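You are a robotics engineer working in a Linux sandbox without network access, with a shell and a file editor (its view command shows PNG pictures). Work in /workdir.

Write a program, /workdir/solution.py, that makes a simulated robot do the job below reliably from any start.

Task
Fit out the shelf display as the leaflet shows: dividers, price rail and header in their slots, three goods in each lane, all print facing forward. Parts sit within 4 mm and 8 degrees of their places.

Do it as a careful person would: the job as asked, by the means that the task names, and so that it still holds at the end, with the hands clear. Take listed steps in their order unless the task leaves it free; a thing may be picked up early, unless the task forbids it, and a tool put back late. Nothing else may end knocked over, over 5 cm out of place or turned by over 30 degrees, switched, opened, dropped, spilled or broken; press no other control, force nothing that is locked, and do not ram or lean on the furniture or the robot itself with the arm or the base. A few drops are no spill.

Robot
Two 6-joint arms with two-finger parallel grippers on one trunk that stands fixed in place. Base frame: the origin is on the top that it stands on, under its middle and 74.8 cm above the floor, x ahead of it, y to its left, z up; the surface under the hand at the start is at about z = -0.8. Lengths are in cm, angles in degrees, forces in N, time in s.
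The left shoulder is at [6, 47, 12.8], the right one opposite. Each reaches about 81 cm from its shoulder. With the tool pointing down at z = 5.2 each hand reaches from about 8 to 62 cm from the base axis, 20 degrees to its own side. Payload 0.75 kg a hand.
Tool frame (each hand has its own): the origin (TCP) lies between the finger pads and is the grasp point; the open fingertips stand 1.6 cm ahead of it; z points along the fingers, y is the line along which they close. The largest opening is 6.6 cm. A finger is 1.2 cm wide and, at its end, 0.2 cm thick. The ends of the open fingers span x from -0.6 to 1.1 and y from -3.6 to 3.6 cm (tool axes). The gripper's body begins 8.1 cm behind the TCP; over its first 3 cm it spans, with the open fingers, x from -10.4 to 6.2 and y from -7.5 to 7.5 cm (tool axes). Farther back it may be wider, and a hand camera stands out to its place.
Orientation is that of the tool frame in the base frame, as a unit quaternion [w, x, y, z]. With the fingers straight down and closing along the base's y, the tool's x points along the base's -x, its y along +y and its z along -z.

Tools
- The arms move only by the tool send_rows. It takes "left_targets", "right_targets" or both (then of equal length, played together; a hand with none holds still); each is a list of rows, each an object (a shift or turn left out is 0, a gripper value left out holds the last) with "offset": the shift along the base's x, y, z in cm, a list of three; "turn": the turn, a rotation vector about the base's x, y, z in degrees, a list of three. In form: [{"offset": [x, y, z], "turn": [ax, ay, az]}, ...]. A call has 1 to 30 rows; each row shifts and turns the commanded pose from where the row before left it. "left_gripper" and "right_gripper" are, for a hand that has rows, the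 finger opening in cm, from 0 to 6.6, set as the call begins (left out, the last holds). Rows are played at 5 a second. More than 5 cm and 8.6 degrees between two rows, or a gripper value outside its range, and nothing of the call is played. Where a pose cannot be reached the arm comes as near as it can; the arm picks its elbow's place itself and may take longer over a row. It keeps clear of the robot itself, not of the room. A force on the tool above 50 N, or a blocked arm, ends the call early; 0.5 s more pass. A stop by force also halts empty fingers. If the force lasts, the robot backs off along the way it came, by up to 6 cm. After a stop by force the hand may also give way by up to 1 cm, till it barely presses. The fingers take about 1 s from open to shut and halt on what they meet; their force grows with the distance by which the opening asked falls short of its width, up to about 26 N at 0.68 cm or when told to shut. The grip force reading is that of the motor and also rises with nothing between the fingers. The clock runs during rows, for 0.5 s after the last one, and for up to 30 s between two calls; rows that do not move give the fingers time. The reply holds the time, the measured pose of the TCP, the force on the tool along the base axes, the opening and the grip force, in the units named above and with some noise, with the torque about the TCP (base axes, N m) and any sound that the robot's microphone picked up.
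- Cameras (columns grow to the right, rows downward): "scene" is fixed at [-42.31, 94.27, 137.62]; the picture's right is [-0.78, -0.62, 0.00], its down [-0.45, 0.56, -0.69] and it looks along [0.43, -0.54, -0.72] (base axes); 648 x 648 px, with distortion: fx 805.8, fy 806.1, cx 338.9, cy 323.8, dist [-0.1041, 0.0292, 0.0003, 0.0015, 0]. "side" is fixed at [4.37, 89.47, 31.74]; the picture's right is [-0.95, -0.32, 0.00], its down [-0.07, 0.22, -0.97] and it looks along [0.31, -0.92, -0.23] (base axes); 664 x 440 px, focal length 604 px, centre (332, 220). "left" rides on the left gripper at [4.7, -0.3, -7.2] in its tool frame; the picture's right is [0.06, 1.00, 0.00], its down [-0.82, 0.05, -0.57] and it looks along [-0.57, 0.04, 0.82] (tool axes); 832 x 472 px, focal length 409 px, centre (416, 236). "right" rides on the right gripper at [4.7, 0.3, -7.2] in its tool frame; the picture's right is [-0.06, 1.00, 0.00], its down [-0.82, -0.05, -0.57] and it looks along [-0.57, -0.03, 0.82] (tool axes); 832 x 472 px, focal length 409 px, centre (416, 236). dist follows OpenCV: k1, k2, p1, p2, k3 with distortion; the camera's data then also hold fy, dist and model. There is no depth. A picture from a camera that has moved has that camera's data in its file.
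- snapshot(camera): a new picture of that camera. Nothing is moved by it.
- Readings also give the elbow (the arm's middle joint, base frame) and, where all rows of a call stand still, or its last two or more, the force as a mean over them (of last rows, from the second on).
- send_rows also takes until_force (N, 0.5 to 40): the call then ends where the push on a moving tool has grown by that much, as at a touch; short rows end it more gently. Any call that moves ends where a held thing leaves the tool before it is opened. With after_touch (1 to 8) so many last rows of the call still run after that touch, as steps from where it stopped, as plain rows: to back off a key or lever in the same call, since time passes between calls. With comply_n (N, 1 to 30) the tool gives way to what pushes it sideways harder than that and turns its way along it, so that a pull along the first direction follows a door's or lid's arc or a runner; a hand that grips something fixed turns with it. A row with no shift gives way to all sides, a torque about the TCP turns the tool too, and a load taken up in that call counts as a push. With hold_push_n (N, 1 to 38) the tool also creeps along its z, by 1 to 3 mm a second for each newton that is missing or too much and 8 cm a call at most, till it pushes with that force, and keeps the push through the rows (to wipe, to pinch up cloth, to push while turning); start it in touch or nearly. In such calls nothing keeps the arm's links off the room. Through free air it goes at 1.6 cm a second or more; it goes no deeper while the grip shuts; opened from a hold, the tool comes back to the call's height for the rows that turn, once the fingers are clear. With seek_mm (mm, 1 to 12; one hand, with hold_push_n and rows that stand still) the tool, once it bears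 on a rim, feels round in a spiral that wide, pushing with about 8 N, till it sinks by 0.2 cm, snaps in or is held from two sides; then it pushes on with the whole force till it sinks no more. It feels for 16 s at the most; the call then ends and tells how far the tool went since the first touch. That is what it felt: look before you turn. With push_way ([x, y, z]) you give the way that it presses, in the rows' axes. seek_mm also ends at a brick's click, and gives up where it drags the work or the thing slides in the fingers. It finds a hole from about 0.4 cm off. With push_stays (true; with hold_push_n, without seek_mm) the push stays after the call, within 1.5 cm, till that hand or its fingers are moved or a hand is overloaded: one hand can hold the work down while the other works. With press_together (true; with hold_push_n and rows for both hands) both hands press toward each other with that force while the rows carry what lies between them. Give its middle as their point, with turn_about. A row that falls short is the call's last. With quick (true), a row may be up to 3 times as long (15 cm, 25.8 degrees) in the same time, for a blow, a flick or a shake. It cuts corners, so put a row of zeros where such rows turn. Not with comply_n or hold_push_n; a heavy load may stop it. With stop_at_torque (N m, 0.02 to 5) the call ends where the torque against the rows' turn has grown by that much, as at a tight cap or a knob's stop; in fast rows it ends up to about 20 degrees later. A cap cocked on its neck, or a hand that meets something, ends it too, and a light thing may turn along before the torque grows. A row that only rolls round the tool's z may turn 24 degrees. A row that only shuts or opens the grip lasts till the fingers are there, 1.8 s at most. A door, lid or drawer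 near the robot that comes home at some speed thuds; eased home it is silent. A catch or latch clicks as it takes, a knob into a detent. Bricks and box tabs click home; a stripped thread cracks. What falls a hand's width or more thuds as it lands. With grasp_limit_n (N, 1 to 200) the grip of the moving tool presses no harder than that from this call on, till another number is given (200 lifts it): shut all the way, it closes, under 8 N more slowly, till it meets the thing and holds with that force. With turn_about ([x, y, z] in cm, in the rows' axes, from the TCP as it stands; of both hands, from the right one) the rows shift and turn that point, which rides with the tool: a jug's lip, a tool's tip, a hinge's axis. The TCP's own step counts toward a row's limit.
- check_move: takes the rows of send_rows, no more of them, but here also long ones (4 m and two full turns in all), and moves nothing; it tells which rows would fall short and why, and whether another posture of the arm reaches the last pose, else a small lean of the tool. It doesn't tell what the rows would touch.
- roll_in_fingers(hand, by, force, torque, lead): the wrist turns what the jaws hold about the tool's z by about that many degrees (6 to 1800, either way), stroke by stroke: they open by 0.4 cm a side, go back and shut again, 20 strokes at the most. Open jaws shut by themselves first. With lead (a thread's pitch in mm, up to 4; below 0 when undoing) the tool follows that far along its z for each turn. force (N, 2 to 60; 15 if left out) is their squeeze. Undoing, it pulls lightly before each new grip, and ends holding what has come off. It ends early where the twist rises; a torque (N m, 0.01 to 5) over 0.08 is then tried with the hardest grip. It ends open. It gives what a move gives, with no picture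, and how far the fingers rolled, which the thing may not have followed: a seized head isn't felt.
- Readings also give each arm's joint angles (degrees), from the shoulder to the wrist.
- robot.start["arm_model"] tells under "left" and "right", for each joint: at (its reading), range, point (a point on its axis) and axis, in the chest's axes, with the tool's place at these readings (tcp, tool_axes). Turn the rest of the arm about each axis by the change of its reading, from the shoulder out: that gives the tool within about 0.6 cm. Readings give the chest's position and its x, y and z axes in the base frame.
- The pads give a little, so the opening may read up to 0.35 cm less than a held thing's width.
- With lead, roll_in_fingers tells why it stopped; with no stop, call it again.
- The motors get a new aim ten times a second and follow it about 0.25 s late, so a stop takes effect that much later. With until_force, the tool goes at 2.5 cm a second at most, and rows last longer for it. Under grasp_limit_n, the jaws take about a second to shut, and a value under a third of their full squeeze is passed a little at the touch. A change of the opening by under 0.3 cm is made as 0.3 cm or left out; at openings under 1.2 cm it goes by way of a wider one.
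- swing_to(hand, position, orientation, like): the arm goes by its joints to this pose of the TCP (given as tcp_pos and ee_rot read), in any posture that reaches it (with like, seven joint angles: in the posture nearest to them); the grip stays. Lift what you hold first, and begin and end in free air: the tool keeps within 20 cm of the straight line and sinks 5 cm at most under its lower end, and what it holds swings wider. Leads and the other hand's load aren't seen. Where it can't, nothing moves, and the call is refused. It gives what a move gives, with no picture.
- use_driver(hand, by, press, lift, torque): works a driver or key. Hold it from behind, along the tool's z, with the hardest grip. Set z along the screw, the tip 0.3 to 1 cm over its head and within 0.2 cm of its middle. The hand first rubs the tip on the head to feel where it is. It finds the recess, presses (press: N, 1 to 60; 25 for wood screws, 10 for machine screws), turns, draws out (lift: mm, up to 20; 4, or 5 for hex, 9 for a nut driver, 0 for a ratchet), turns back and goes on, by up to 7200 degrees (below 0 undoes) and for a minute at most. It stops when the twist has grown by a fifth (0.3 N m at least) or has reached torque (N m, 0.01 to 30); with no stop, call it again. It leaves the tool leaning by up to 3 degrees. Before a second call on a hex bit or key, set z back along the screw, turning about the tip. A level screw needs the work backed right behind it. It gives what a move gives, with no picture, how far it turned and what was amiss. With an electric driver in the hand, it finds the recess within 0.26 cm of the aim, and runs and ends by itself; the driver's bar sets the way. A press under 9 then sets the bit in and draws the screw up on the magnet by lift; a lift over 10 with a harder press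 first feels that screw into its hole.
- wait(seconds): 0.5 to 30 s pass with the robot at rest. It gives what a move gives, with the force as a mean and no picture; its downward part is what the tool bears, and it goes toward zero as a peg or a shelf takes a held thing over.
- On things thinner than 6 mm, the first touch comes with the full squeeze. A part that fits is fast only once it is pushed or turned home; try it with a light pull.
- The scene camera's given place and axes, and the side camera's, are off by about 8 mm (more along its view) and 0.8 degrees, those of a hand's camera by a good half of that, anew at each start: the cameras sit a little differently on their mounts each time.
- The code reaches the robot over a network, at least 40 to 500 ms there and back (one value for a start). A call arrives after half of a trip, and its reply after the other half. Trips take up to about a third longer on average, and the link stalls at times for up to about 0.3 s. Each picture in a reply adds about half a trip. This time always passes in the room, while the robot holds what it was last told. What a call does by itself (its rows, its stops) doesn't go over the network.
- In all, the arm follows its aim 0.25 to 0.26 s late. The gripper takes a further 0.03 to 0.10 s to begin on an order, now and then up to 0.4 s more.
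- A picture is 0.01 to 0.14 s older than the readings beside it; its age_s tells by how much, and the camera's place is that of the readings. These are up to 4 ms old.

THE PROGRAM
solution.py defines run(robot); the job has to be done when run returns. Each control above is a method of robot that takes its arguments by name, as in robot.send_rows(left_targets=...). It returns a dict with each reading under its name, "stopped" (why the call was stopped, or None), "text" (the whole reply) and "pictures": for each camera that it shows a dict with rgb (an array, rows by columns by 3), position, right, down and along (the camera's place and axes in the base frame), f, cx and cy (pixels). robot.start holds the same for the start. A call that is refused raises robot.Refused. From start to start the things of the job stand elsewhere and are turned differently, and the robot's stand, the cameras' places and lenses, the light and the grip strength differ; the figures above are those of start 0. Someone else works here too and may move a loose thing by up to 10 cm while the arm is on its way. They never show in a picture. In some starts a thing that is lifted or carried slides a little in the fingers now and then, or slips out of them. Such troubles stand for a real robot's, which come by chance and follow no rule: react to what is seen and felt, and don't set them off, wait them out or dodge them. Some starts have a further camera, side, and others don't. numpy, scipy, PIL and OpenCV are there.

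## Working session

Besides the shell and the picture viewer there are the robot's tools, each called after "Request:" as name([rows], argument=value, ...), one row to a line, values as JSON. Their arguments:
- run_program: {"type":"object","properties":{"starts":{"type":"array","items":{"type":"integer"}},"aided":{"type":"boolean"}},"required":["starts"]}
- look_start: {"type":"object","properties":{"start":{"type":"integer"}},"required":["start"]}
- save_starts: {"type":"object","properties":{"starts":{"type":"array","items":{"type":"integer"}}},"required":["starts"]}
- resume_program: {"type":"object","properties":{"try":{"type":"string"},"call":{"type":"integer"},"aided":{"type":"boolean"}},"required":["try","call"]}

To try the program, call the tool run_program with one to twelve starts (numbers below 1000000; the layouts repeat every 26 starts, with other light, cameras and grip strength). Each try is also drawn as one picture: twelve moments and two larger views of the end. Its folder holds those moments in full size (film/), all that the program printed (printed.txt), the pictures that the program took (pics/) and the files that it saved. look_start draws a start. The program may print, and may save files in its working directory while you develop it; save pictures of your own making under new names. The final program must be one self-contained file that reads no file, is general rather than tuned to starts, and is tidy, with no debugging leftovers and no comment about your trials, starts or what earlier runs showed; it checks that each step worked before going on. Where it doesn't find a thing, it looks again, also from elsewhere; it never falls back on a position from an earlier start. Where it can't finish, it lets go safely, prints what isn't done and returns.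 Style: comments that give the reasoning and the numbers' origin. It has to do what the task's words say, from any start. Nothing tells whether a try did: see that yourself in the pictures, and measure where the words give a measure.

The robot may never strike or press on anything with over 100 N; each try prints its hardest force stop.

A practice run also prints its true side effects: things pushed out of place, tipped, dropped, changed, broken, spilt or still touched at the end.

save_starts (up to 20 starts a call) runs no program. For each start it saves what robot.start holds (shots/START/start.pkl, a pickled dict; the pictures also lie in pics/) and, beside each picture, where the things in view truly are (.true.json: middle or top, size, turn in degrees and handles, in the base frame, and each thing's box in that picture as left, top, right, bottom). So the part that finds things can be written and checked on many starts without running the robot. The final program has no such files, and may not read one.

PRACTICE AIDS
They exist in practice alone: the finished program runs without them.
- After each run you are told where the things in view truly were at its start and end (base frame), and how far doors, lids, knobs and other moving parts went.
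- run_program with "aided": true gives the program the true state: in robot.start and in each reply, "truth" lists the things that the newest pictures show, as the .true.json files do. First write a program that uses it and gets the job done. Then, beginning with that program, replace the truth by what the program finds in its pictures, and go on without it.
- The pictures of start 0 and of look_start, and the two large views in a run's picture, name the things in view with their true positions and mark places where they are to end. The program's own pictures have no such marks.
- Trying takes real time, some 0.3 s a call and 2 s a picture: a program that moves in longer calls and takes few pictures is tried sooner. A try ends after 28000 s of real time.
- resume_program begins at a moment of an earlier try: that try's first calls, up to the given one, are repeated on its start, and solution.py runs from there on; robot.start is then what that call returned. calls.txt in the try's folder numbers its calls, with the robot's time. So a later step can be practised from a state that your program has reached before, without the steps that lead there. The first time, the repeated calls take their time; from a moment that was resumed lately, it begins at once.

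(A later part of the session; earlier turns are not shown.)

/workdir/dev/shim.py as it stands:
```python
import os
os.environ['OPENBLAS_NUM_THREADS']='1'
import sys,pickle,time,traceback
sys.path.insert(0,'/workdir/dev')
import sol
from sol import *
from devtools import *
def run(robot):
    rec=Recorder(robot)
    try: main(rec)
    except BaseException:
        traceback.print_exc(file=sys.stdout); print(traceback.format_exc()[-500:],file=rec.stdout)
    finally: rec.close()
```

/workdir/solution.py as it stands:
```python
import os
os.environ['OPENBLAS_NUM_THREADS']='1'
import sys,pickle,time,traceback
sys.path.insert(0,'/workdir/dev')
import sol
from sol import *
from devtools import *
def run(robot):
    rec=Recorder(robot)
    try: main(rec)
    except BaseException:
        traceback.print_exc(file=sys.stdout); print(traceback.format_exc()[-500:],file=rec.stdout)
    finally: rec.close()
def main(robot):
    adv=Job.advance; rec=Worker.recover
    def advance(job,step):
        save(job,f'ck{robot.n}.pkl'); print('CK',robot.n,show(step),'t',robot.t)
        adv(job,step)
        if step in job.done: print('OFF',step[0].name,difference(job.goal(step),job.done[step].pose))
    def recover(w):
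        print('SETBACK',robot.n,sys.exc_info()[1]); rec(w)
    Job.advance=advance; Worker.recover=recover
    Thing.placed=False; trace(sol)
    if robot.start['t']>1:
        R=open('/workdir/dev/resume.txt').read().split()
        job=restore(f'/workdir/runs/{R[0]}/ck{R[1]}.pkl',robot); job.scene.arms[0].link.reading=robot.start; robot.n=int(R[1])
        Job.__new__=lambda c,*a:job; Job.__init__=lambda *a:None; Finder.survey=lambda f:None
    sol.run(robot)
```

```bash
cd /workdir/dev; ls; wc -l src/*.py; awk 'length>120{print FILENAME": "FNR}' src/*.py; cat build.py; cat ju.py
```

```text
__pycache__
aims.py
avg.py
ba.py
base0.py
build.py
calfit.py
calx.py
calx2.py
calx3.py
cam.py
cols.py
devtools.py
dr.py
e1.py
e10.py
e11.py
e12.py
e13.py
e14.py
e15.py
e16.py
e17.py
e18.py
e19.py
e2.py
e20.py
e21.py
e3.py
e30.py
e31.py
e32.py
e33.py
e34.py
e35.py
e4.py
e40.py
e41.py
e42.py
e43.py
e44.py
e45.py
e46.py
e47.py
e5.py
e6.py
e7.py
e8.py
e9.py
ed.py
errm.py
ev.py
fing.py
grip.py
gripviews.pkl
h1.txt
h2.txt
harvest.py
jd.py
ju.py
kin.py
lay.py
lg.py
m_a.py
m_all.py
m_b.py
m_cal.py
m_drop.py
m_pdrop.py
m_rev.py
m_sign.py
m_sq.py
m_survey.py
m_x.py
o.sh
o1
o2
off.py
ov.py
p1.py
p2.py
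p3.py
p4.py
p5.py
p6.py
p7.py
p8.py
pd.sh
pdrop.txt
pv.py
rect.py
resume.txt
room.py
rp.py
scan.sh
seg.sh
servo.py
sheet.py
shim.py
sl.py
sol.py
sol022.py
sol025.py
solution_v038.py
src
src_v032
src_v036
src_v038
src_v045
src_v048
sv.py
sv2.py
sv3.py
sv4.py
t1.py
t10.py
t11.py
t12.py
t13.py
t14.py
t15.py
t16.py
t17.py
t18.py
t19.py
t2.py
t20.py
t21.py
t22.py
t23.py
t24.py
t25.py
t26.py
t27.py
t28.py
t29.py
t3.py
t30.py
t31.py
t32.py
t33.py
t34.py
t35.py
t36.py
t37.py
t38.py
t39.py
t4.py
t40.py
t41.py
t42.py
t43.py
t44.py
t45.py
t46.py
t47.pkl
t47.py
t48.py
t49.pkl
t49.py
t5.py
t50.py
t51.py
t52.py
t53.py
t54.py
t55.py
t56.py
t57.py
t6.py
t60.py
t61.py
t62.py
t63.py
t7.py
t8.py
t9.py
tcal.py
tfit.py
th.py
tl.py
tr.py
truths.py
tx.py
unwrap_bottle.npy
unwrap_can.npy
vw.py
   155 src/a_geom.py
    81 src/b_solid.py
   292 src/c_arm.py
   144 src/d_view.py
   206 src/e_calib.py
   385 src/f_things.py
    90 src/g_scene.py
   154 src/h_move.py
   290 src/i_find.py
   233 src/j_plan.py
   280 src/k_work.py
   172 src/l_job.py
  2482 total
"""build.py [dev-main]: concatenates src into dev/builds/bNNN.py and writes solution.py"""
import sys,glob,os,hashlib
src=''.join(open(f).read() for f in sorted(glob.glob('/workdir/dev/src/*.py')))
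open('/workdir/dev/sol.py','w').write(src)
if len(sys.argv)>1:
    if sys.argv[1]=='-': sys.exit()
    open('/workdir/solution.py','w').write(open('/workdir/dev/shim.py').read()+open(sys.argv[1]).read())
else: open('/workdir/solution.py','w').write(src)
print(src.count('\n'),'lines')
"""ju.py: judge end lists on stdin: name then 15 x (x y z turn)"""
import sys,numpy as np
from scipy.optimize import least_squares
from sol import DIVIDER_LINES,RAIL_LINE,HEADER_LINE,ROWS,LANE
for l in sys.stdin:
    if not l.strip(): continue
    n,*v=l.replace(',',' ').replace(';',' ').split(); v=np.array(v,float).reshape(15,4)
    d=v[:4][np.argsort(v[:4,1])]; P=np.array([(0,y) for y in sorted(DIVIDER_LINES)]+[(RAIL_LINE,0),(HEADER_LINE,0)]); Q=np.vstack([d,v[4:6]])
    def f(p,P): c,s=np.cos(p[2]),np.sin(p[2]); return p[3]*np.asarray(P)@np.array([[c,s],[-s,c]])+p[:2]
    p=least_squares(lambda p:(f(p,P)-Q[:,:2]).ravel(),[*d[:,:2].mean(0),0,1],loss='cauchy',f_scale=.07).x; a=np.degrees(p[2])
    pe=np.linalg.norm(f(p,P)-Q[:,:2],axis=1); E=[];used=set()
    for k,y in enumerate([LANE]*3+[0]*3+[-LANE]*3):
        e=np.linalg.norm(f(p,[(x,y) for x in ROWS])-v[6+k,:2],axis=1); E.append(e.min()); used.add((y,e.argmin()))
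    top=np.median(v[6:,2]-p[3]*np.repeat([7.1,6,5],3))
    dz=v[:,2]-top-p[3]*np.array([1.95]*4+[.85,9]+[7.1]*3+[6]*3+[5]*3)
    A=np.r_[(v[:4,3]-a+90)%180-90,(v[4:,3]+90-a+180)%360-180]
    print(n,f'scale {p[3]:.3f} places {len(used)} panels {pe.max()*10:.1f} mm goods',(np.array(E)*10).round(1),f'dz {np.abs(dz).max()*10:.1f}@{np.abs(dz).argmax()} turn {np.abs(A).max():.0f}@{np.abs(A).argmax()}')
```

```bash
cd /workdir/dev; cat src/l_job.py
```

```text
# ---------------------------------------------------------------------------
# The job, in the leaflet's order.
# ---------------------------------------------------------------------------

ROWS = (5.13, 0.0, -5.13)  # three goods share a divider's length
# The leaflet has the bottles on the left, the cans in the middle and the boxes on the right.
# The can goes in last in each row: the fingers reach it over its lower neighbours, but not them past it.
LANES = ((BOX, -LANE), (BOTTLE, LANE), (CAN, 0.0))
# Each step: the kind of part, then x, y, z and heading of its place in the display.
STEPS = ([(DIVIDER, 0, y, 0, 90) for y in DIVIDER_LINES] + [(RAIL, RAIL_LINE, 0, 0, 0)]
         + [(kind, x, y, 0, 0) for x in ROWS for kind, y in LANES] + [(HEADER, HEADER_LINE, 0, BACK_BAR_HEIGHT, 0)])
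ROUNDS = 24  # a step takes two or three rounds of looking and acting when all goes well


class Job:
    def __init__(self, robot):
        link = Link(robot)
        self.scene = Scene([Arm(link, "left"), Arm(link, "right")])
        self.mover, self.planner = Mover(self.scene), Planner(self.scene)
        self.finder, self.worker = Finder(self.scene, self.mover), Worker(self.scene, self.mover)
        self.done = {}  # the part that each finished step has put in place
        self.misses = Counter()  # how often each step's part was found a little off its place
        self.reviewed = False  # whether the display has been looked over since anything was last handled

    def goal(self, step):
        return self.scene.display @ shift(*np.multiply(step[1:4], self.scene.scale)) @ turn(Z, step[4])

    def error(self, thing, step):
        """How far the thing is off its place, as a share of the 4 mm and 8 degrees allowed."""
        off = difference(self.goal(step), thing.pose) * [1, 1, 0.5, 1, 1, 1]  # heights are measured half as well
        # A panel with one tab out of its slot stands more than 4 degrees askew in its own plane.
        askew = abs(off[3 + X]) / 3 if thing.kind in PANELS else 0
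        return max(norm(off[:3]) / 0.4, norm(off[3:]) / 8, askew)

    def in_place(self, thing, step):
        """Whether the thing can be left as it stands.

        The measuring is itself good to a millimetre, so goods get half of what is allowed at
        first, and more each time that shifting them has not helped. Panels are set by their slots.
        """
        share = (0.95 if thing.kind in PANELS else 0.5) + 0.05 * self.misses[step] + 0.15 * (step in self.done)
        return thing in self.scene.things and self.error(thing, step) < share

    def loads(self):
        return [thing for thing in self.scene.things if self.scene.holder(thing)]

    def spares(self, *kinds):
        return [thing for thing in self.scene.things if thing.kind in kinds and thing not in self.done.values()]

    def choose(self, kind, goal):
        spares = [load for load in self.loads() if load.kind is kind] or self.spares(kind)
        for thing in spares:
            if thing.fallen or apart(thing.pose, goal) < 3 or len(spares) == 1:
                return thing
        return min(spares, key=lambda thing: self.planner.plan(thing, goal).cost)

    def convey(self, thing, goal):
        """Take the thing one stage on its way to `goal`: pick it up, hand it over, or put it down."""
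        plan, arm = self.planner.plan(thing, goal), self.scene.holder(thing)
        if not np.isfinite(plan.cost):
            raise Setback(f"there is no way to get a {thing.kind.name} to its place")
        end = thing.pose if arm is None else goal if plan.second is None else plan.station
        nearly = plan.second is None and stride(thing.pose, goal) < 6 and apart(thing.pose, goal) < 1.5
        self.reviewed = False
        try:
            if arm is None and thing.kind in GOODS and nearly:
                self.worker.nudge(thing, plan.first, goal)
            elif arm is None:
                self.worker.pick(thing, plan.first)
            elif thing.kind in GOODS:
                self.worker.set_down(arm, end)
            elif plan.second is None:
                self.worker.insert(arm, end)
            else:
                self.worker.hand_over(thing, plan)
        except Setback:
            self.planner.failures.append((plan.first.arm, end @ plan.first.grasp))
            raise

    def advance(self, step):
        """Check whether the step is done, and if not, bring its part a stage nearer to its place."""
        goal = self.goal(step)
        thing = self.choose(step[0], goal)
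        for load in self.loads():
            wanted = load is thing and np.isfinite(self.planner.plan(load, goal).cost)
            return self.convey(load, goal) if wanted else self.put_away(load)
        for panel in self.spares(*PANELS):
            if panel.fallen and panel is not thing:  # it may lie over the goods that it has struck
                self.finder.inspect(panel)
                return self.put_away(panel)
        self.finder.inspect(thing)
        if self.in_place(thing, step):
            self.done[step], thing.placed = thing, True
            return
        self.misses[step] += apart(thing.pose, goal) < 1
        self.finder.catch_up()
        if self.error(thing, step) > 1 and (good := self.planner.blocker(thing, goal, self.spares(*GOODS))):
            self.finder.inspect(good)
            siding = self.planner.siding(good, good.pose, thing.pose, goal)
            self.convey(good, siding)
            self.convey(good, siding)
        else:
            self.convey(thing, goal)

    def put_away(self, thing):
        """Take a thing a stage back: a panel to its rack, a good to a free spot."""
        goal, arm = thing.home if thing.kind in PANELS else self.planner.siding(thing), self.scene.holder(thing)
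        if arm is None or any(np.isfinite(self.planner.plan(thing, goal).cost) for _ in range(3)):
            self.convey(thing, goal)
        else:
            self.worker.let_down(arm, self.planner.clearing(thing))

    def next_step(self):
        """The first step that is not done, or None. One whose part has been pushed out of place is to be done again."""
        if not self.loads():
            if len(self.done) >= len(STEPS) - 1 and not self.reviewed:  # before the header is in the way, and after
                self.finder.review(self.done.values())
                self.reviewed = True
            self.finder.catch_up()
            self.done = {step: thing for step, thing in self.done.items() if self.in_place(thing, step)}
        return next((step for step in STEPS if step not in self.done), None)

    def persist(self, action, *arguments):
        """Try the action again after each setback, four times at most."""
        for _ in range(3):
            try:
                return action(*arguments)
            except Setback:
                self.worker.recover()
        return action(*arguments)

    def fit_out(self):
        self.persist(self.finder.survey)
        rounds, trouble = Counter(), "a part does not stay in its place"
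        while rounds[len(self.done)] < ROUNDS:
            rounds[len(self.done)] += 1
            try:
                if (step := self.next_step()) is None:
                    return
                self.advance(step)
            except Setback as setback:
                trouble = setback
                self.worker.recover()
        raise Setback(trouble)

    def empty_hands(self):
        for _ in range(3):  # a panel may have to change hands on the way
            for load in self.loads():
                self.put_away(load)

    def leave(self):
        """End with empty hands, high and clear of the display."""
        with suppress(Setback):
            self.persist(self.empty_hands)
        for arm in self.scene.arms:
            with suppress(Setback):
                if arm.load is not None:
                    self.worker.let_down(arm, self.planner.clearing(arm.load))
                self.persist(self.mover.park, arm)


def run(robot):
    job = Job(robot)
    try:
        job.fit_out()
        print("The display is fitted out.")
    except Setback as trouble:
        left = Counter(step[0].name for step in STEPS if step not in job.done)
        print(f"Stopped, as {trouble}. Not in place:", ", ".join(f"{count} x {name}" for name, count in left.items()))
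    job.leave()
```

```bash
cd /workdir/dev; cat src/g_scene.py src/i_find.py; cat m_rev.py
```

```text
# ---------------------------------------------------------------------------
# What is known of the room. The bench's frame is the display's, let down onto the table.
# ---------------------------------------------------------------------------

# Where to search, as x and y ranges on the bench: goods stand to the right and in front, racks to the left.
GOODS_ZONE, RACK_ZONE, TABLE = ((-37, 34), (-56, 17)), ((-14, 20), (17, 43)), ((-40, 36), (-59, 60))
LEAFLET_LEAN = 28.0  # that of its stand


class Scene:
    def __init__(self, arms):
        self.arms, self.things, self.lost = arms, [], []
        self.display, self.scale = shift(34, -3, 1.2), 1.0  # only where to look first: between the arms
        base = np.eye(4)
        # The trunk and the arms' feet. Like the room's sizes, theirs were measured in pictures and rounded outward.
        self.robot = [Solid.spanning(base, (-5.5, 5.5), (-5.5, 5.5), (0, 12), 5.0),
                      Solid.spanning(base, (-30, 3), (-6, 6), (12, 90), 2.0)]
        for arm in arms:
            foot = shift(*arm.shoulder[:2])
            self.robot += [Solid.spanning(foot, (-20, 9.5), (-9.5, 9.5), (0, 10), 9.0),
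                           Solid.spanning(foot, (-21, 10.5), (-10.5, 10.5), (-1, 1.2))]
        # Until the display is found, the arms stay above and inside of anything the bench may hold.
        self.bounds = [Solid.spanning(base, (27, 70), (-40, 45), (-5, 21.5)),
                       Solid.spanning(base, (-10, 70), (-38, 38), (-5, 15.5)),
                       Solid.spanning(base, (51, 90), (-45, 30), (-5, 29)),
                       Solid.spanning(base, (62, 90), (-90, 90), (-5, 90)),
                       Solid.spanning(base, (-40, 20), (-70, -53), (31, 90))]
        self.unexplored, self.fittings, self.goods_layer = [], [], []

    @property
    def bench(self):
        return self.display @ shift(z=-BASE_THICKNESS * self.scale)

    def furnish(self):
        """Lay out the room around the display; the base is screwed to the middle of the table."""
        display, bench, scale = self.display, self.bench, self.scale
        deep, wide = np.multiply(BASE_HALF, scale)
        self.bounds = [Solid.spanning(bench, *TABLE, (-5, 0)),
                       Solid.spanning(bench, (36, 60), (-90, 90), (0, 90)),        # back wall
                       Solid.spanning(bench, (-60, 60), (-90, -59), (0, 90)),      # right wall
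                       Solid.spanning(bench, (-90, -18), (-70, -52), (31, 90)),    # the sign on it
                       Solid.spanning(bench, (-20, 60), (60, 99), (0, 40))]        # someone else's work, to the left
        self.goods_layer = [Solid.spanning(bench, *GOODS_ZONE, (0, BOTTLE.height * scale))]
        # Until they are found, the arms keep out of wherever the goods, the racks, the header and the leaflet may be.
        self.unexplored = [*self.goods_layer,
                           Solid.spanning(bench, (-16, 16), (15, 42), (0, 8)),
                           Solid.spanning(bench, (9, 15), (16, 42), (0, 21 * scale)),
                           Solid.spanning(bench @ shift(11.5) @ turn(Y, LEAFLET_LEAN), (0, 12), (-31, 28), (0, 33))]
        # The base and its back bar: a hair lower than they are, so as not to hide the foot of what stands on them.
        bar = np.multiply([(7.8, 9.4), (-9, 9), (0, BACK_BAR_HEIGHT - 0.1)], scale)
        self.fittings = [Solid.spanning(display, (-deep, deep), (-wide, wide), (-2, -0.1)),
                         Solid.spanning(display, *bar)]

    def other(self, arm):
        return self.arms[1 - self.arms.index(arm)]

    def holder(self, thing):
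        return next((arm for arm in self.arms if arm.load is thing), None)

    def doubled(self, thing):
        """Whether the thing has been fitted onto another of its kind, which fits just as well."""
        return any(apart(other.pose @ thing.middle, thing.pose @ thing.middle) < 2.5
                   for other in self.things if other.kind is thing.kind and other is not thing)

    def lose(self, thing):
        """Note that the thing has to be searched for. If it has fallen, it may have struck others around.

        The dividers are left out: they sit deep between the goods, and at worst lean as far as their slots allow.
        """
        self.things.remove(thing)
        self.lost.append(thing)
        for other in self.things:
            near = norm((origin(other.pose) - origin(thing.pose))[:2]) < 12  # about a good's length
            other.suspect |= near and other.kind is not DIVIDER

    def parts(self, *left_out):
        return [solid for thing in self.things if thing not in left_out for solid in thing.solids()]

    def screens(self, *left_out):
        """What can be in the way of a look, the arms apart."""
        return self.robot + self.fittings + self.parts(*left_out)

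    def obstacles(self, *left_out):
        return self.bounds + self.unexplored + self.screens(*left_out)

    def around(self, arm):
        """All that the arm has to keep clear of."""
        return self.obstacles(arm.load) + self.other(arm).solids()


# ---------------------------------------------------------------------------
# Finding the display, the leaflet and the parts.
# ---------------------------------------------------------------------------

CLEAR_LEAD = 0.04  # about half of what print in plain view adds to the colours' fit
# A good may face any way. A panel's long edges fit anywhere along it, and print can pass for its ends.
SPINS, SLIDES = turn(Z, np.arange(0, 360, 30)), shift(y=np.linspace(-3, 3, 7))


def warmth_step(views, screens, points, inward):
    """How much warmer in hue the pictures are just inside rows of points than just outside."""
    total, count = 0, 3
    for view in views:
        inner, outer = (view.colours(view.project(points + side * inward)) + 1 for side in (1, -1))
        step = inner @ [1, 0, -1] / inner.sum(-1) - outer @ [1, 0, -1] / outer.sum(-1)
        seen = view.sees(points, screens)
        total, count = total + (seen * np.clip(step, -0.04, 0.04)).sum(-1), count + seen.sum(-1)
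    return total / count


def sight_leaflet(views, bench, screens):
    """The leaflet as a block, or None. It is a leaning card of cream paper on a bluish table."""
    x, spin = grid(np.arange(10, 22, 0.25), np.arange(-8, 8.1))
    feet = bench @ shift(x) @ turn(Z, spin) @ turn(Y, LEAFLET_LEAN)
    steps = warmth_step(views, screens, place(feet, np.outer(np.arange(-12, 13), [0, 1, 0])), 0.3 * bench[:3, X])
    foot, y = feet[steps.argmax()], np.arange(11, 34, 0.2)
    right, left = (warmth_step(views, screens, place(foot @ shift(y=side * y), np.outer(np.arange(1, 20), [0, 0, 1])),
                               -0.3 * side * foot[:3, Y]) for side in (-1, 1))
    # Its drawing has borders too, but only the sheet's own lie as far apart as those of A3, give or take a tenth.
    first, last = np.divmod(np.argmax((right[:, None] + left) * (np.abs(y[:, None] + y - 42) < 4.6)), len(y))
    if min(steps.max(), right[first], left[last]) < 0.018:  # half the step of a border in plain view
        return None
    return Solid.spanning(foot, (-0.2, 16), (-y[first] - 0.2, y[last] + 0.2), (0, 0.72 * (y[first] + y[last])))


class Finder:
    def __init__(self, scene, mover):
        self.scene, self.mover, self.random = scene, mover, np.random.default_rng(2)

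    def calibrate(self):
        """Look at the base from six sides with each hand. Gives the views."""
        scene, calibration = self.scene, Calibration(self.scene.arms)
        for wanted, arm in itertools.product((2, 6), scene.arms):
            for _ in range(10):
                if len(calibration.slots[arm]) < wanted:
                    slots = place(scene.display, SLOTS[:, :3] * scene.scale)
                    for view in self.mover.look(arm, slots, (24, 45), elevation=(48, 88),
                                                earlier=calibration.views[arm], haste=wanted < 3):
                        calibration.add(view)
            if len(calibration.slots[arm]) < wanted - 1:
                raise Setback(f"the {arm.side} camera does not find the display's base")
            self.mover.park(arm)
            scene.display, scene.scale = calibration.solve()
            if all(calibration.slots.values()):  # one arm alone leaves the display some centimetres off
                scene.furnish()
        return list(itertools.chain(*calibration.views.values()))

    def survey(self):
        """Calibrate, and find all parts and the leaflet, which the arms must not brush."""
        scene, (left, right) = self.scene, self.scene.arms
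        scene.things.clear()
        views = self.calibrate()
        views = self.search((HEADER, RAIL, DIVIDER), RACK_ZONE, views, 3)
        for thing in scene.things:
            length = thing.kind.blocks[0, 3] * thing.scale - 0.6
            scene.fittings.append(Solid.spanning(thing.pose, (-2.2, 2.2), (-length, length), (-4, -0.15)))  # its rack
        views = self.search((BOX, BOTTLE, CAN), GOODS_ZONE, views, 2)
        for arm, y in 2 * [(right, -18), (right, -18), (left, 12), (left, -18)]:
            corner = place(scene.bench, np.stack(grid([14, 20], [y - 12, y - 4, y + 4, y + 14], [0, 10]), -1))
            views += self.mover.look(arm, corner, (28, 45), azimuth=(120, 260), earlier=views[-3:])
            if leaflet := sight_leaflet(views, scene.bench, scene.screens()):
                scene.fittings.append(leaflet)
                scene.unexplored = []
                return
        raise Setback("the leaflet is not found")

    def missing(self, kind):
        return kind.count - sum(thing.kind is kind for thing in self.scene.things)

    def idle_arms(self, point):
        """The arms that hold nothing, the nearer one to the point first."""
        return sorted((arm for arm in self.scene.arms if arm.load is None), key=lambda arm: norm(arm.shoulder - point))

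    def look(self, points, distance, **wishes):
        for arm in self.idle_arms(points.mean(0)):
            if views := self.mover.look(arm, points, distance, **wishes):
                return views
        return []

    def search(self, kinds, zone, views, times):
        """Look over the zone, each spot so many times and then more often, till no part of these kinds is missing."""
        scene, views = self.scene, list(views)
        spots = place(scene.bench, np.stack(grid(*(np.arange(low + 2, high, 4) for low, high in zone), [5]), -1))
        spots = spots[room_among(scene.screens() + scene.unexplored[-1:], spots[:, None], 0) > 0]
        near = norm(spots[:, None] - spots, axis=-1) < 14
        tried = np.zeros(len(spots))
        for wanted in range(times, times + 4):
            for _ in range(10):
                need = np.maximum(wanted - tried - sum(view.sees(spots, scene.screens()) * 1 for view in views), 0)
                if (near @ need).max() < 6:
                    break
                patch = near[(near @ need).argmax()]
                tried += 0.3 * patch  # so that spots which nothing can see are given up
                views += self.look(spots[patch & (need > 0)], (26, 42), elevation=(45, 75), earlier=views[-3:])
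            for kind in kinds:
                if scene.lost:
                    self.discover(kind, zone, views, dropped=True)
                if kind in PANELS or not scene.lost:  # a panel that is lost may have slid back into its slots
                    self.discover(kind, zone, views, dropped=False)
            if not any(map(self.missing, kinds)):
                return views
        raise Setback(f"a {next(filter(self.missing, kinds)).name} is not found")

    def likely_poses(self, kind, zone, dropped):
        scene = self.scene
        if dropped:  # it mostly lies on the table, but may lean or rest on other things; a panel seldom stays on edge
            spans, power = (*zone, (0, 1), (0, 360), (-1, 1), (-1, 1)), 5 if kind in PANELS else 1
            x, y, z, way, slant, spin = (self.random.uniform(*span, 40000) for span in spans)
            turns = (turn(Z, way) @ turn(X, 90 + 90 * slant**power) @ turn(Z, 90 + 180 * spin**power)
                     @ shift(z=-kind.height * scene.scale / 2))
            lowest = place(turns, kind.shape.rim * scene.scale)[..., Z].min(-1)
            return scene.bench @ shift(x, y, 10 * z**3 - lowest) @ turns
        if kind in GOODS:
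            return scene.bench @ shift(*grid(*(np.arange(*span, 1.5) for span in zone)))
        # The racks hold the panels as high, and about the same way round, as the display does.
        steps = (1.5, 0.4) if kind is DIVIDER else (0.4, 1.5)
        x, y, spin = grid(*(np.arange(*span, step) for span, step in zip(zone, steps)), np.arange(-6, 7, 3))
        return (scene.display @ shift(x, y, BACK_BAR_HEIGHT * scene.scale * (kind is HEADER))
                @ turn(Z, spin + 90 * (kind is DIVIDER)))

    def discover(self, kind, zone, views, dropped):
        """Add to the scene the missing parts of this kind that the views show in the zone, upright or `dropped`."""
        scene = self.scene
        if not self.missing(kind):
            return
        poses = self.likely_poses(kind, zone, dropped)
        views = [view for view in views if view.sees(origin(poses[::7])).any()]
        alike = [solid.grown(0.6) for thing in scene.things if thing.kind is kind for solid in thing.solids()]
        if kind is DIVIDER:  # the leaflet, which is the last of the fittings, is as pale
            alike += scene.fittings[-1:]
        match = Thing(kind, poses[0], scene.scale, dropped).matcher(views, alike if dropped else scene.screens(), 0.4)
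        scores, middles = match(poses, 40), place(poses, [[0, 0, kind.height / 2]])
        for _ in range(self.missing(kind) + 3):
            taken = scene.parts()
            scores[room_among(taken, middles, 0) < 2] = 0
            if not self.missing(kind) or scores.max() < 0.2:
                break
            thing = Thing(kind, poses[scores.argmax()], scene.scale, dropped)
            scores[room_among(thing.solids(), middles, 0) < 1] = 0
            if (self.make_out(thing, views) if dropped else
                    self.locate(thing, views).found and room_among(taken, thing.points(), 0) > 0.1):
                scene.things.append(thing)

    def make_out(self, thing, views):
        """Find how a thing lies of which only the rough place is known; tells whether it is there."""
        trials, solids = [], self.scene.obstacles()
        for thing.pose in thing.pose @ thing.flips:
            thing.nestle(views, self.scene.screens(), solids)
            sighting = self.locate(thing, views)
            has_room = room_among(solids, thing.outline(thing.pose), 0) > -0.8 and not self.scene.doubled(thing)
            if sighting.found and has_room:
                trials.append((sighting.edges + sighting.colour, thing.pose))
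        if trials:
            thing.pose = max(trials, key=lambda trial: trial[0])[1]
        return bool(trials)

    def locate(self, thing, views):
        screens, here, flat = self.scene.screens(thing), shift([0]), thing.kind in PANELS
        if thing.fallen or thing.tumbled:
            turns = thing.flips[:1 if thing.kind is CAN else 2, None] @ SPINS  # a can's ends need a look of their own
            if flat:  # its long edges fit however it is rolled about them
                turns = (thing.middle @ turn(Y, np.arange(0, 360, 30)) @ inverse(thing.middle))[:, None] @ SPINS[::6]
            spread = likely_steps([0.8, 0.8, 0.8, 7, 7, 15], thing.middle)
            thing.locate(views, spread, screens, here if thing.sure else np.concatenate(turns))
            sighting = thing.locate(views, spread / 2, screens, SLIDES if flat else shift(z=np.linspace(-1.5, 1.5, 7)))
            if thing.fallen:
                return sighting
        if thing.kind is DIVIDER and thing.placed:  # between the goods it can be seen, but not measured
            thing = copy.copy(thing)
        if flat:
            return thing.locate(views, SLOTTED, screens, here if thing.sure else SLIDES)
        thing.pose = shift(*origin(thing.pose)) @ turn(Z, heading(thing.pose))
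        return thing.locate(views, STANDING, screens, here if thing.sure else SPINS)

    def inspect(self, thing):
        """Measure a part afresh where it rests, from two sides or more until its front is certain."""
        views, known, sighting = [], thing.pose, None
        thing.sure &= not (thing.fallen or thing.tumbled)  # it may have rolled, or have been misjudged as it lay
        for attempt in range(5):
            front = heading(thing.pose) + 180
            azimuth = (front - 60, front + 60) if thing.kind in GOODS and attempt % 2 == 0 else (0, 360)
            fresh = self.look(np.vstack([thing.points(20), thing.outline(thing.pose)]), (18, 34), elevation=(35, 65),
                              azimuth=azimuth, earlier=views, subject=thing)
            views += fresh
            if not fresh or len(views) < 2:
                continue
            thing.pose = known
            sighting = self.locate(thing, views)
            doubtful = not thing.placed and (not sighting.found or sighting.lead < -CLEAR_LEAD / 2)
            if thing.sure and (doubtful or apart(thing.pose, known) > 0.8):
                thing.pose, thing.sure, thing.placed = known, False, False
                sighting = self.locate(thing, views)
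            thing.sure |= sighting.found and (thing.kind in PANELS or sighting.lead > CLEAR_LEAD)
            if thing.sure and sighting.found or sighting.colour < -0.1 and not thing.placed:
                break
        if sighting is None:
            raise Setback(f"no camera gets a view of a {thing.kind.name}")
        if not sighting.found or self.scene.doubled(thing):
            thing.pose = known
            self.scene.lose(thing)
            raise Setback(f"a {thing.kind.name} is not where it was")
        thing.suspect = False
        self.glance_at([good for good in self.scene.things if good.kind in GOODS and good is not thing], views, 0.3)
        if thing.kind is CAN and thing.tumbled:
            self.check_ends(thing)
        elif thing.kind is RAIL and thing.tumbled:
            self.check_faces(thing, views)
        elif thing.sure and not thing.fallen:
            thing.tumbled = False

    def check_faces(self, rail, views):
        """The rail has the same colour on both faces, so see whether the one in best view has the dark prices."""
        spots = place(rail.pose, np.stack(grid([0], np.arange(-8, 8, 0.1), np.arange(0.5, 2.4, 0.2)), -1) * rail.scale)
        sights = [(view, spots[view.sees(spots, self.scene.screens(rail))],
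                   -unit(origin(inverse(rail.pose) @ view.pose))[X]) for view in views]
        view, spots, frontal = max(sights, key=lambda sight: len(sight[1]) * abs(sight[2]))
        if len(spots):
            light = view.colours(view.project(spots)).mean(-1)
            if (np.percentile(light, 4) < 0.65 * np.median(light)) != (frontal > 0):
                rail.pose = rail.pose @ turn(Z, 180)

    def check_ends(self, can):
        """A can looks much the same end for end, so look straight at one end: only the lid has dark holes."""
        for end in sorted(can.pose @ can.flips, key=lean):
            spots = place(end, np.stack(grid(*[np.linspace(-1.1, 1.1, 30)] * 2, [CAN.height]), -1) * can.scale)
            rise, way = 90 - lean(end), np.degrees(np.arctan2(end[Y, Z], end[X, Z]))
            leeway = 25 + 2 * max(rise, 0)
            views = self.look(spots[::31], (16, 30), elevation=(max(rise - 40, 15), min(rise + 48, 88)),
                              azimuth=(way - leeway, way + leeway), subject=can) if rise > -20 else []
            if views and views[0].sees(spots, self.scene.screens(can)).mean() > 0.9:
                light, can.tumbled = views[0].colours(views[0].project(spots)).mean(-1), False
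                if np.percentile(light, 2) > 0.8 * np.median(light):  # holes would be about half as bright as the lid
                    end = end @ can.flips[1]
                if apart(end, can.pose) > 1:
                    can.pose, can.sure = end, False
                    self.inspect(can)
                return

    def glance_at(self, things, views, slack):
        """Note which of the things these views no longer show, and which goods have moved by more than `slack`."""
        for thing in things:
            screens = self.scene.screens(thing)
            in_view = sum(view.sees(thing.points(), screens).mean() > 0.25 for view in views) > 1
            if in_view and not self.scene.holder(thing):
                again = copy.copy(thing)
                found = again.locate(views, MEASURED, screens).found
                thing.suspect |= not found or thing.kind in GOODS and apart(again.pose, thing.pose) > slack

    def review(self, things):
        """Look over the things in the display once more, from both sides."""
        scene, views = self.scene, []
        tops = np.array([origin(thing.pose @ shift(z=thing.kind.height * thing.scale + 0.2)) for thing in things])
        for arm in scene.arms:
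            with suppress(Setback):
                self.mover.park(scene.other(arm))
            for _ in range(2):
                views += self.mover.look(arm, tops, (22, 38), elevation=(40, 75), earlier=views)
        self.glance_at(things, views, 0.15)

    def track_down(self, kinds):
        """Search for the lost parts of these kinds, first near where they were."""
        scene = self.scene
        while lost := next((thing for thing in scene.lost if thing.kind in kinds), None):
            x, y, _ = origin(inverse(scene.bench) @ lost.pose)
            with suppress(Setback):
                self.search([lost.kind], ((x - 15, x + 15), (y - 15, y + 15)), [], 3)
            if self.missing(lost.kind):
                self.search([lost.kind], TABLE, [], 2)
            scene.things[-1].home = lost.home
            scene.lost = [thing for thing in scene.lost if thing.kind is not lost.kind]

    def catch_up(self):
        """Measure the parts that may have moved, and find those that are lost."""
        self.track_down(PANELS)  # first, as one may hide the goods that it has fallen on
        for thing in [thing for thing in self.scene.things if thing.suspect]:
            with suppress(Setback):
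                self.inspect(thing)
        self.track_down(PANELS + GOODS)
exec(open('/workdir/dev/m_drop.py').read().replace('\ndef main(','\ndef main1('))
def main(robot):
    rev=Finder.review
    def review(f,things):
        rev(f,things); S=f.scene
        print('SUSPECTS',[show(t) for t in S.things if t.suspect])
        if True:
            for t in [t for t in S.things if t.kind is DIVIDER]:
                S.lose=lambda t:print('WOULD LOSE',show(t))
                try: f.inspect(t)
                except Setback as e: print('DIVCHECK',e)
                finally: del S.lose
    Finder.review=review
    main1(robot)
```

```bash
cd /workdir/dev; sed -n 1,45p src/a_geom.py; cat jd.py; cat m_drop.py
```

```text
"""Fit out the shelf display: four dividers, the price rail, nine goods and the header, in the leaflet's order.

The slots leave half a millimetre of play, while the arms' readings are off by millimetres and
degrees. So the program first calibrates both arms against the slots of the display's base, and
then finds every part by fitting its shape to the hand cameras' pictures.

From there on it works in rounds of looking and acting. A round measures the part that the next
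step needs and takes it one stage on: it is picked up, changes grips, or is put in its place while
the other hand watches how it sits in the fingers. A step counts as done only when its part has
been measured in place after the hand has left it. Whatever goes amiss raises a Setback, and the
next round sets out from what is then seen and felt.

The file runs from the general to the particular: geometry, the arms, pictures, calibration,
the parts, the room, routes, finding, grips, handling, and last the job itself.
"""

import copy
import heapq
import itertools
from collections import Counter, namedtuple
from contextlib import suppress
from functools import cached_property

import cv2
import numpy as np
from scipy import ndimage
from scipy.optimize import least_squares
from scipy.spatial.transform import Rotation

# ---------------------------------------------------------------------------
# Poses are 4 x 4 matrices in cm, angles are in degrees. The helpers also take
# stacks of them, so that thousands of candidates can be weighed at once.
# ---------------------------------------------------------------------------

X, Y, Z = 0, 1, 2
norm = np.linalg.norm


def shift(x=0.0, y=0.0, z=0.0):
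    offset = np.stack(np.broadcast_arrays(x, y, z), -1)
    pose = np.tile(np.eye(4), offset.shape[:-1] + (1, 1))
    pose[..., :3, 3] = offset
    return pose


"""jd.py PREFIX: judge runs by the truth in their logs (aided), list setbacks"""
from rp import *
import collections
for d in sorted(glob.glob(f'/workdir/runs/{sys.argv[1]}_*'),key=lambda d:int(d.split('start')[-1].split('_')[0])):
    if not os.path.exists(d+'/log.pkl'): print(d,'no log'); continue
    R=Run(os.path.basename(d)); out=open(d+'/out.txt').read(); s=''
    if R.cks and 'fitted out' in out and R.log[max(R.log)][2].get('truth') is not None:
        j=R.job(9999); S=j.scene; P=[];Q=[];A=[];K=[]
        for st in STEPS:
            g=j.goal(st); c=place(g,[[0,0,(st[0].bottom+st[0].height)/2*S.scale]])[0]
            for n in sorted(R.log,reverse=True):
                T=[t for t in R.truth(n,st[0].name) if norm(c-t['centre'])<2.2]
                if T: break
            P.append(c);Q.append(T[0]['centre']);A.append(max(abs(wrap(T[0]['yaw']+90-heading(g))),T[0]['tilt'])); K.append(st[0])
        P=np.array(P);Q=np.array(Q); pan=np.array([k in PANELS for k in K])
        G=motion(least_squares(lambda x:((place(motion(x),P)-Q)*np.where(pan[:,None],1,[0,0,1])).ravel(),np.zeros(6),loss='cauchy',f_scale=.07).x)
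        E=norm(place(G,P)-Q,axis=1); k=np.argsort(-E)[:3]
        s='worst '+' '.join(f'{K[i].name[:3]}{i}:{E[i]:.2f}' for i in k) + str(((Q-place(G,P))[k[0]]@S.display[:3,:3]).round(2))+f' ang {max(A):.0f}({K[int(np.argmax(A))].name[:3]})'
    notes=collections.Counter(); first={}
    for n,(name,a,r) in R.log.items():
        for l in r['text'].split('\n'):
            if l and not re.match(r'(t:|left_|right_|chest|.*joints allow|taken|hardest|stops so|heard: .*click)',l):
                k=re.sub(r'.*\(row \d+: |; short.*|; the comm.*|stopped in row \d+','',l)[:80]; notes[k]+=1; first.setdefault(k,n)
    sb=collections.defaultdict(list)
    for n,w in re.findall(r'^SETBACK (\d+) (.{0,60})',out,re.M): sb[w].append(int(n))
    print('==',os.path.basename(d),'DONE' if 'fitted out' in out else 'CRASH' if 'Traceback' in out else 'FAIL',s,re.findall(r'^calls \d+',out,re.M))
    for w,n in sb.items(): print('    SB',w,n[:4],len(n) if len(n)>4 else '')
    for w,n in notes.items(): print('    note',first[w],w,n)
import re as _re
exec(open('/workdir/dev/m_all.py').read().replace('def main(','def main0('))
def main(robot):
    rng=np.random.default_rng(int(_re.findall(r'start(\d+)',os.getcwd())[0])+int(robot.start['t'])); send=Arm.send; st={'n':0}
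    def send2(arm,aims,gap=None,**o):
        if arm.load is not None and arm.load.kind in GOODS and len(aims)>8 and gap is None and not arm.load.fallen and st['n']<3 and robot.start['t']<1:
            d=origin(aims[-1])-origin(aims[0])
            if rng.uniform()<(norm(d[:2])+(.6 if d[2]<0 else .15)*abs(d[2]))/75:
                k=rng.integers(2,len(aims)-4); st['n']+=1
                send(arm,aims[:k]); send(arm,aims[k:k+2],6.6); print('DROP',robot.n,show(arm.load),show(inverse(JOB[0].scene.bench)@arm.load.pose))
                send(arm,[arm.aim],0); raise Setback('dev drop')
        send(arm,aims,gap,**o)
    Arm.send=send2
    JOB=[]; init=Job.__init__
    def init2(j,r): init(j,r); JOB.append(j)
    Job.__init__=init2
    main0(robot)
```

```bash
cd /workdir/dev; cp -r src src_v053; cat resume.txt; python3 build.py m_rev.py
```

```text
049_start3 1029
2482 lines
```

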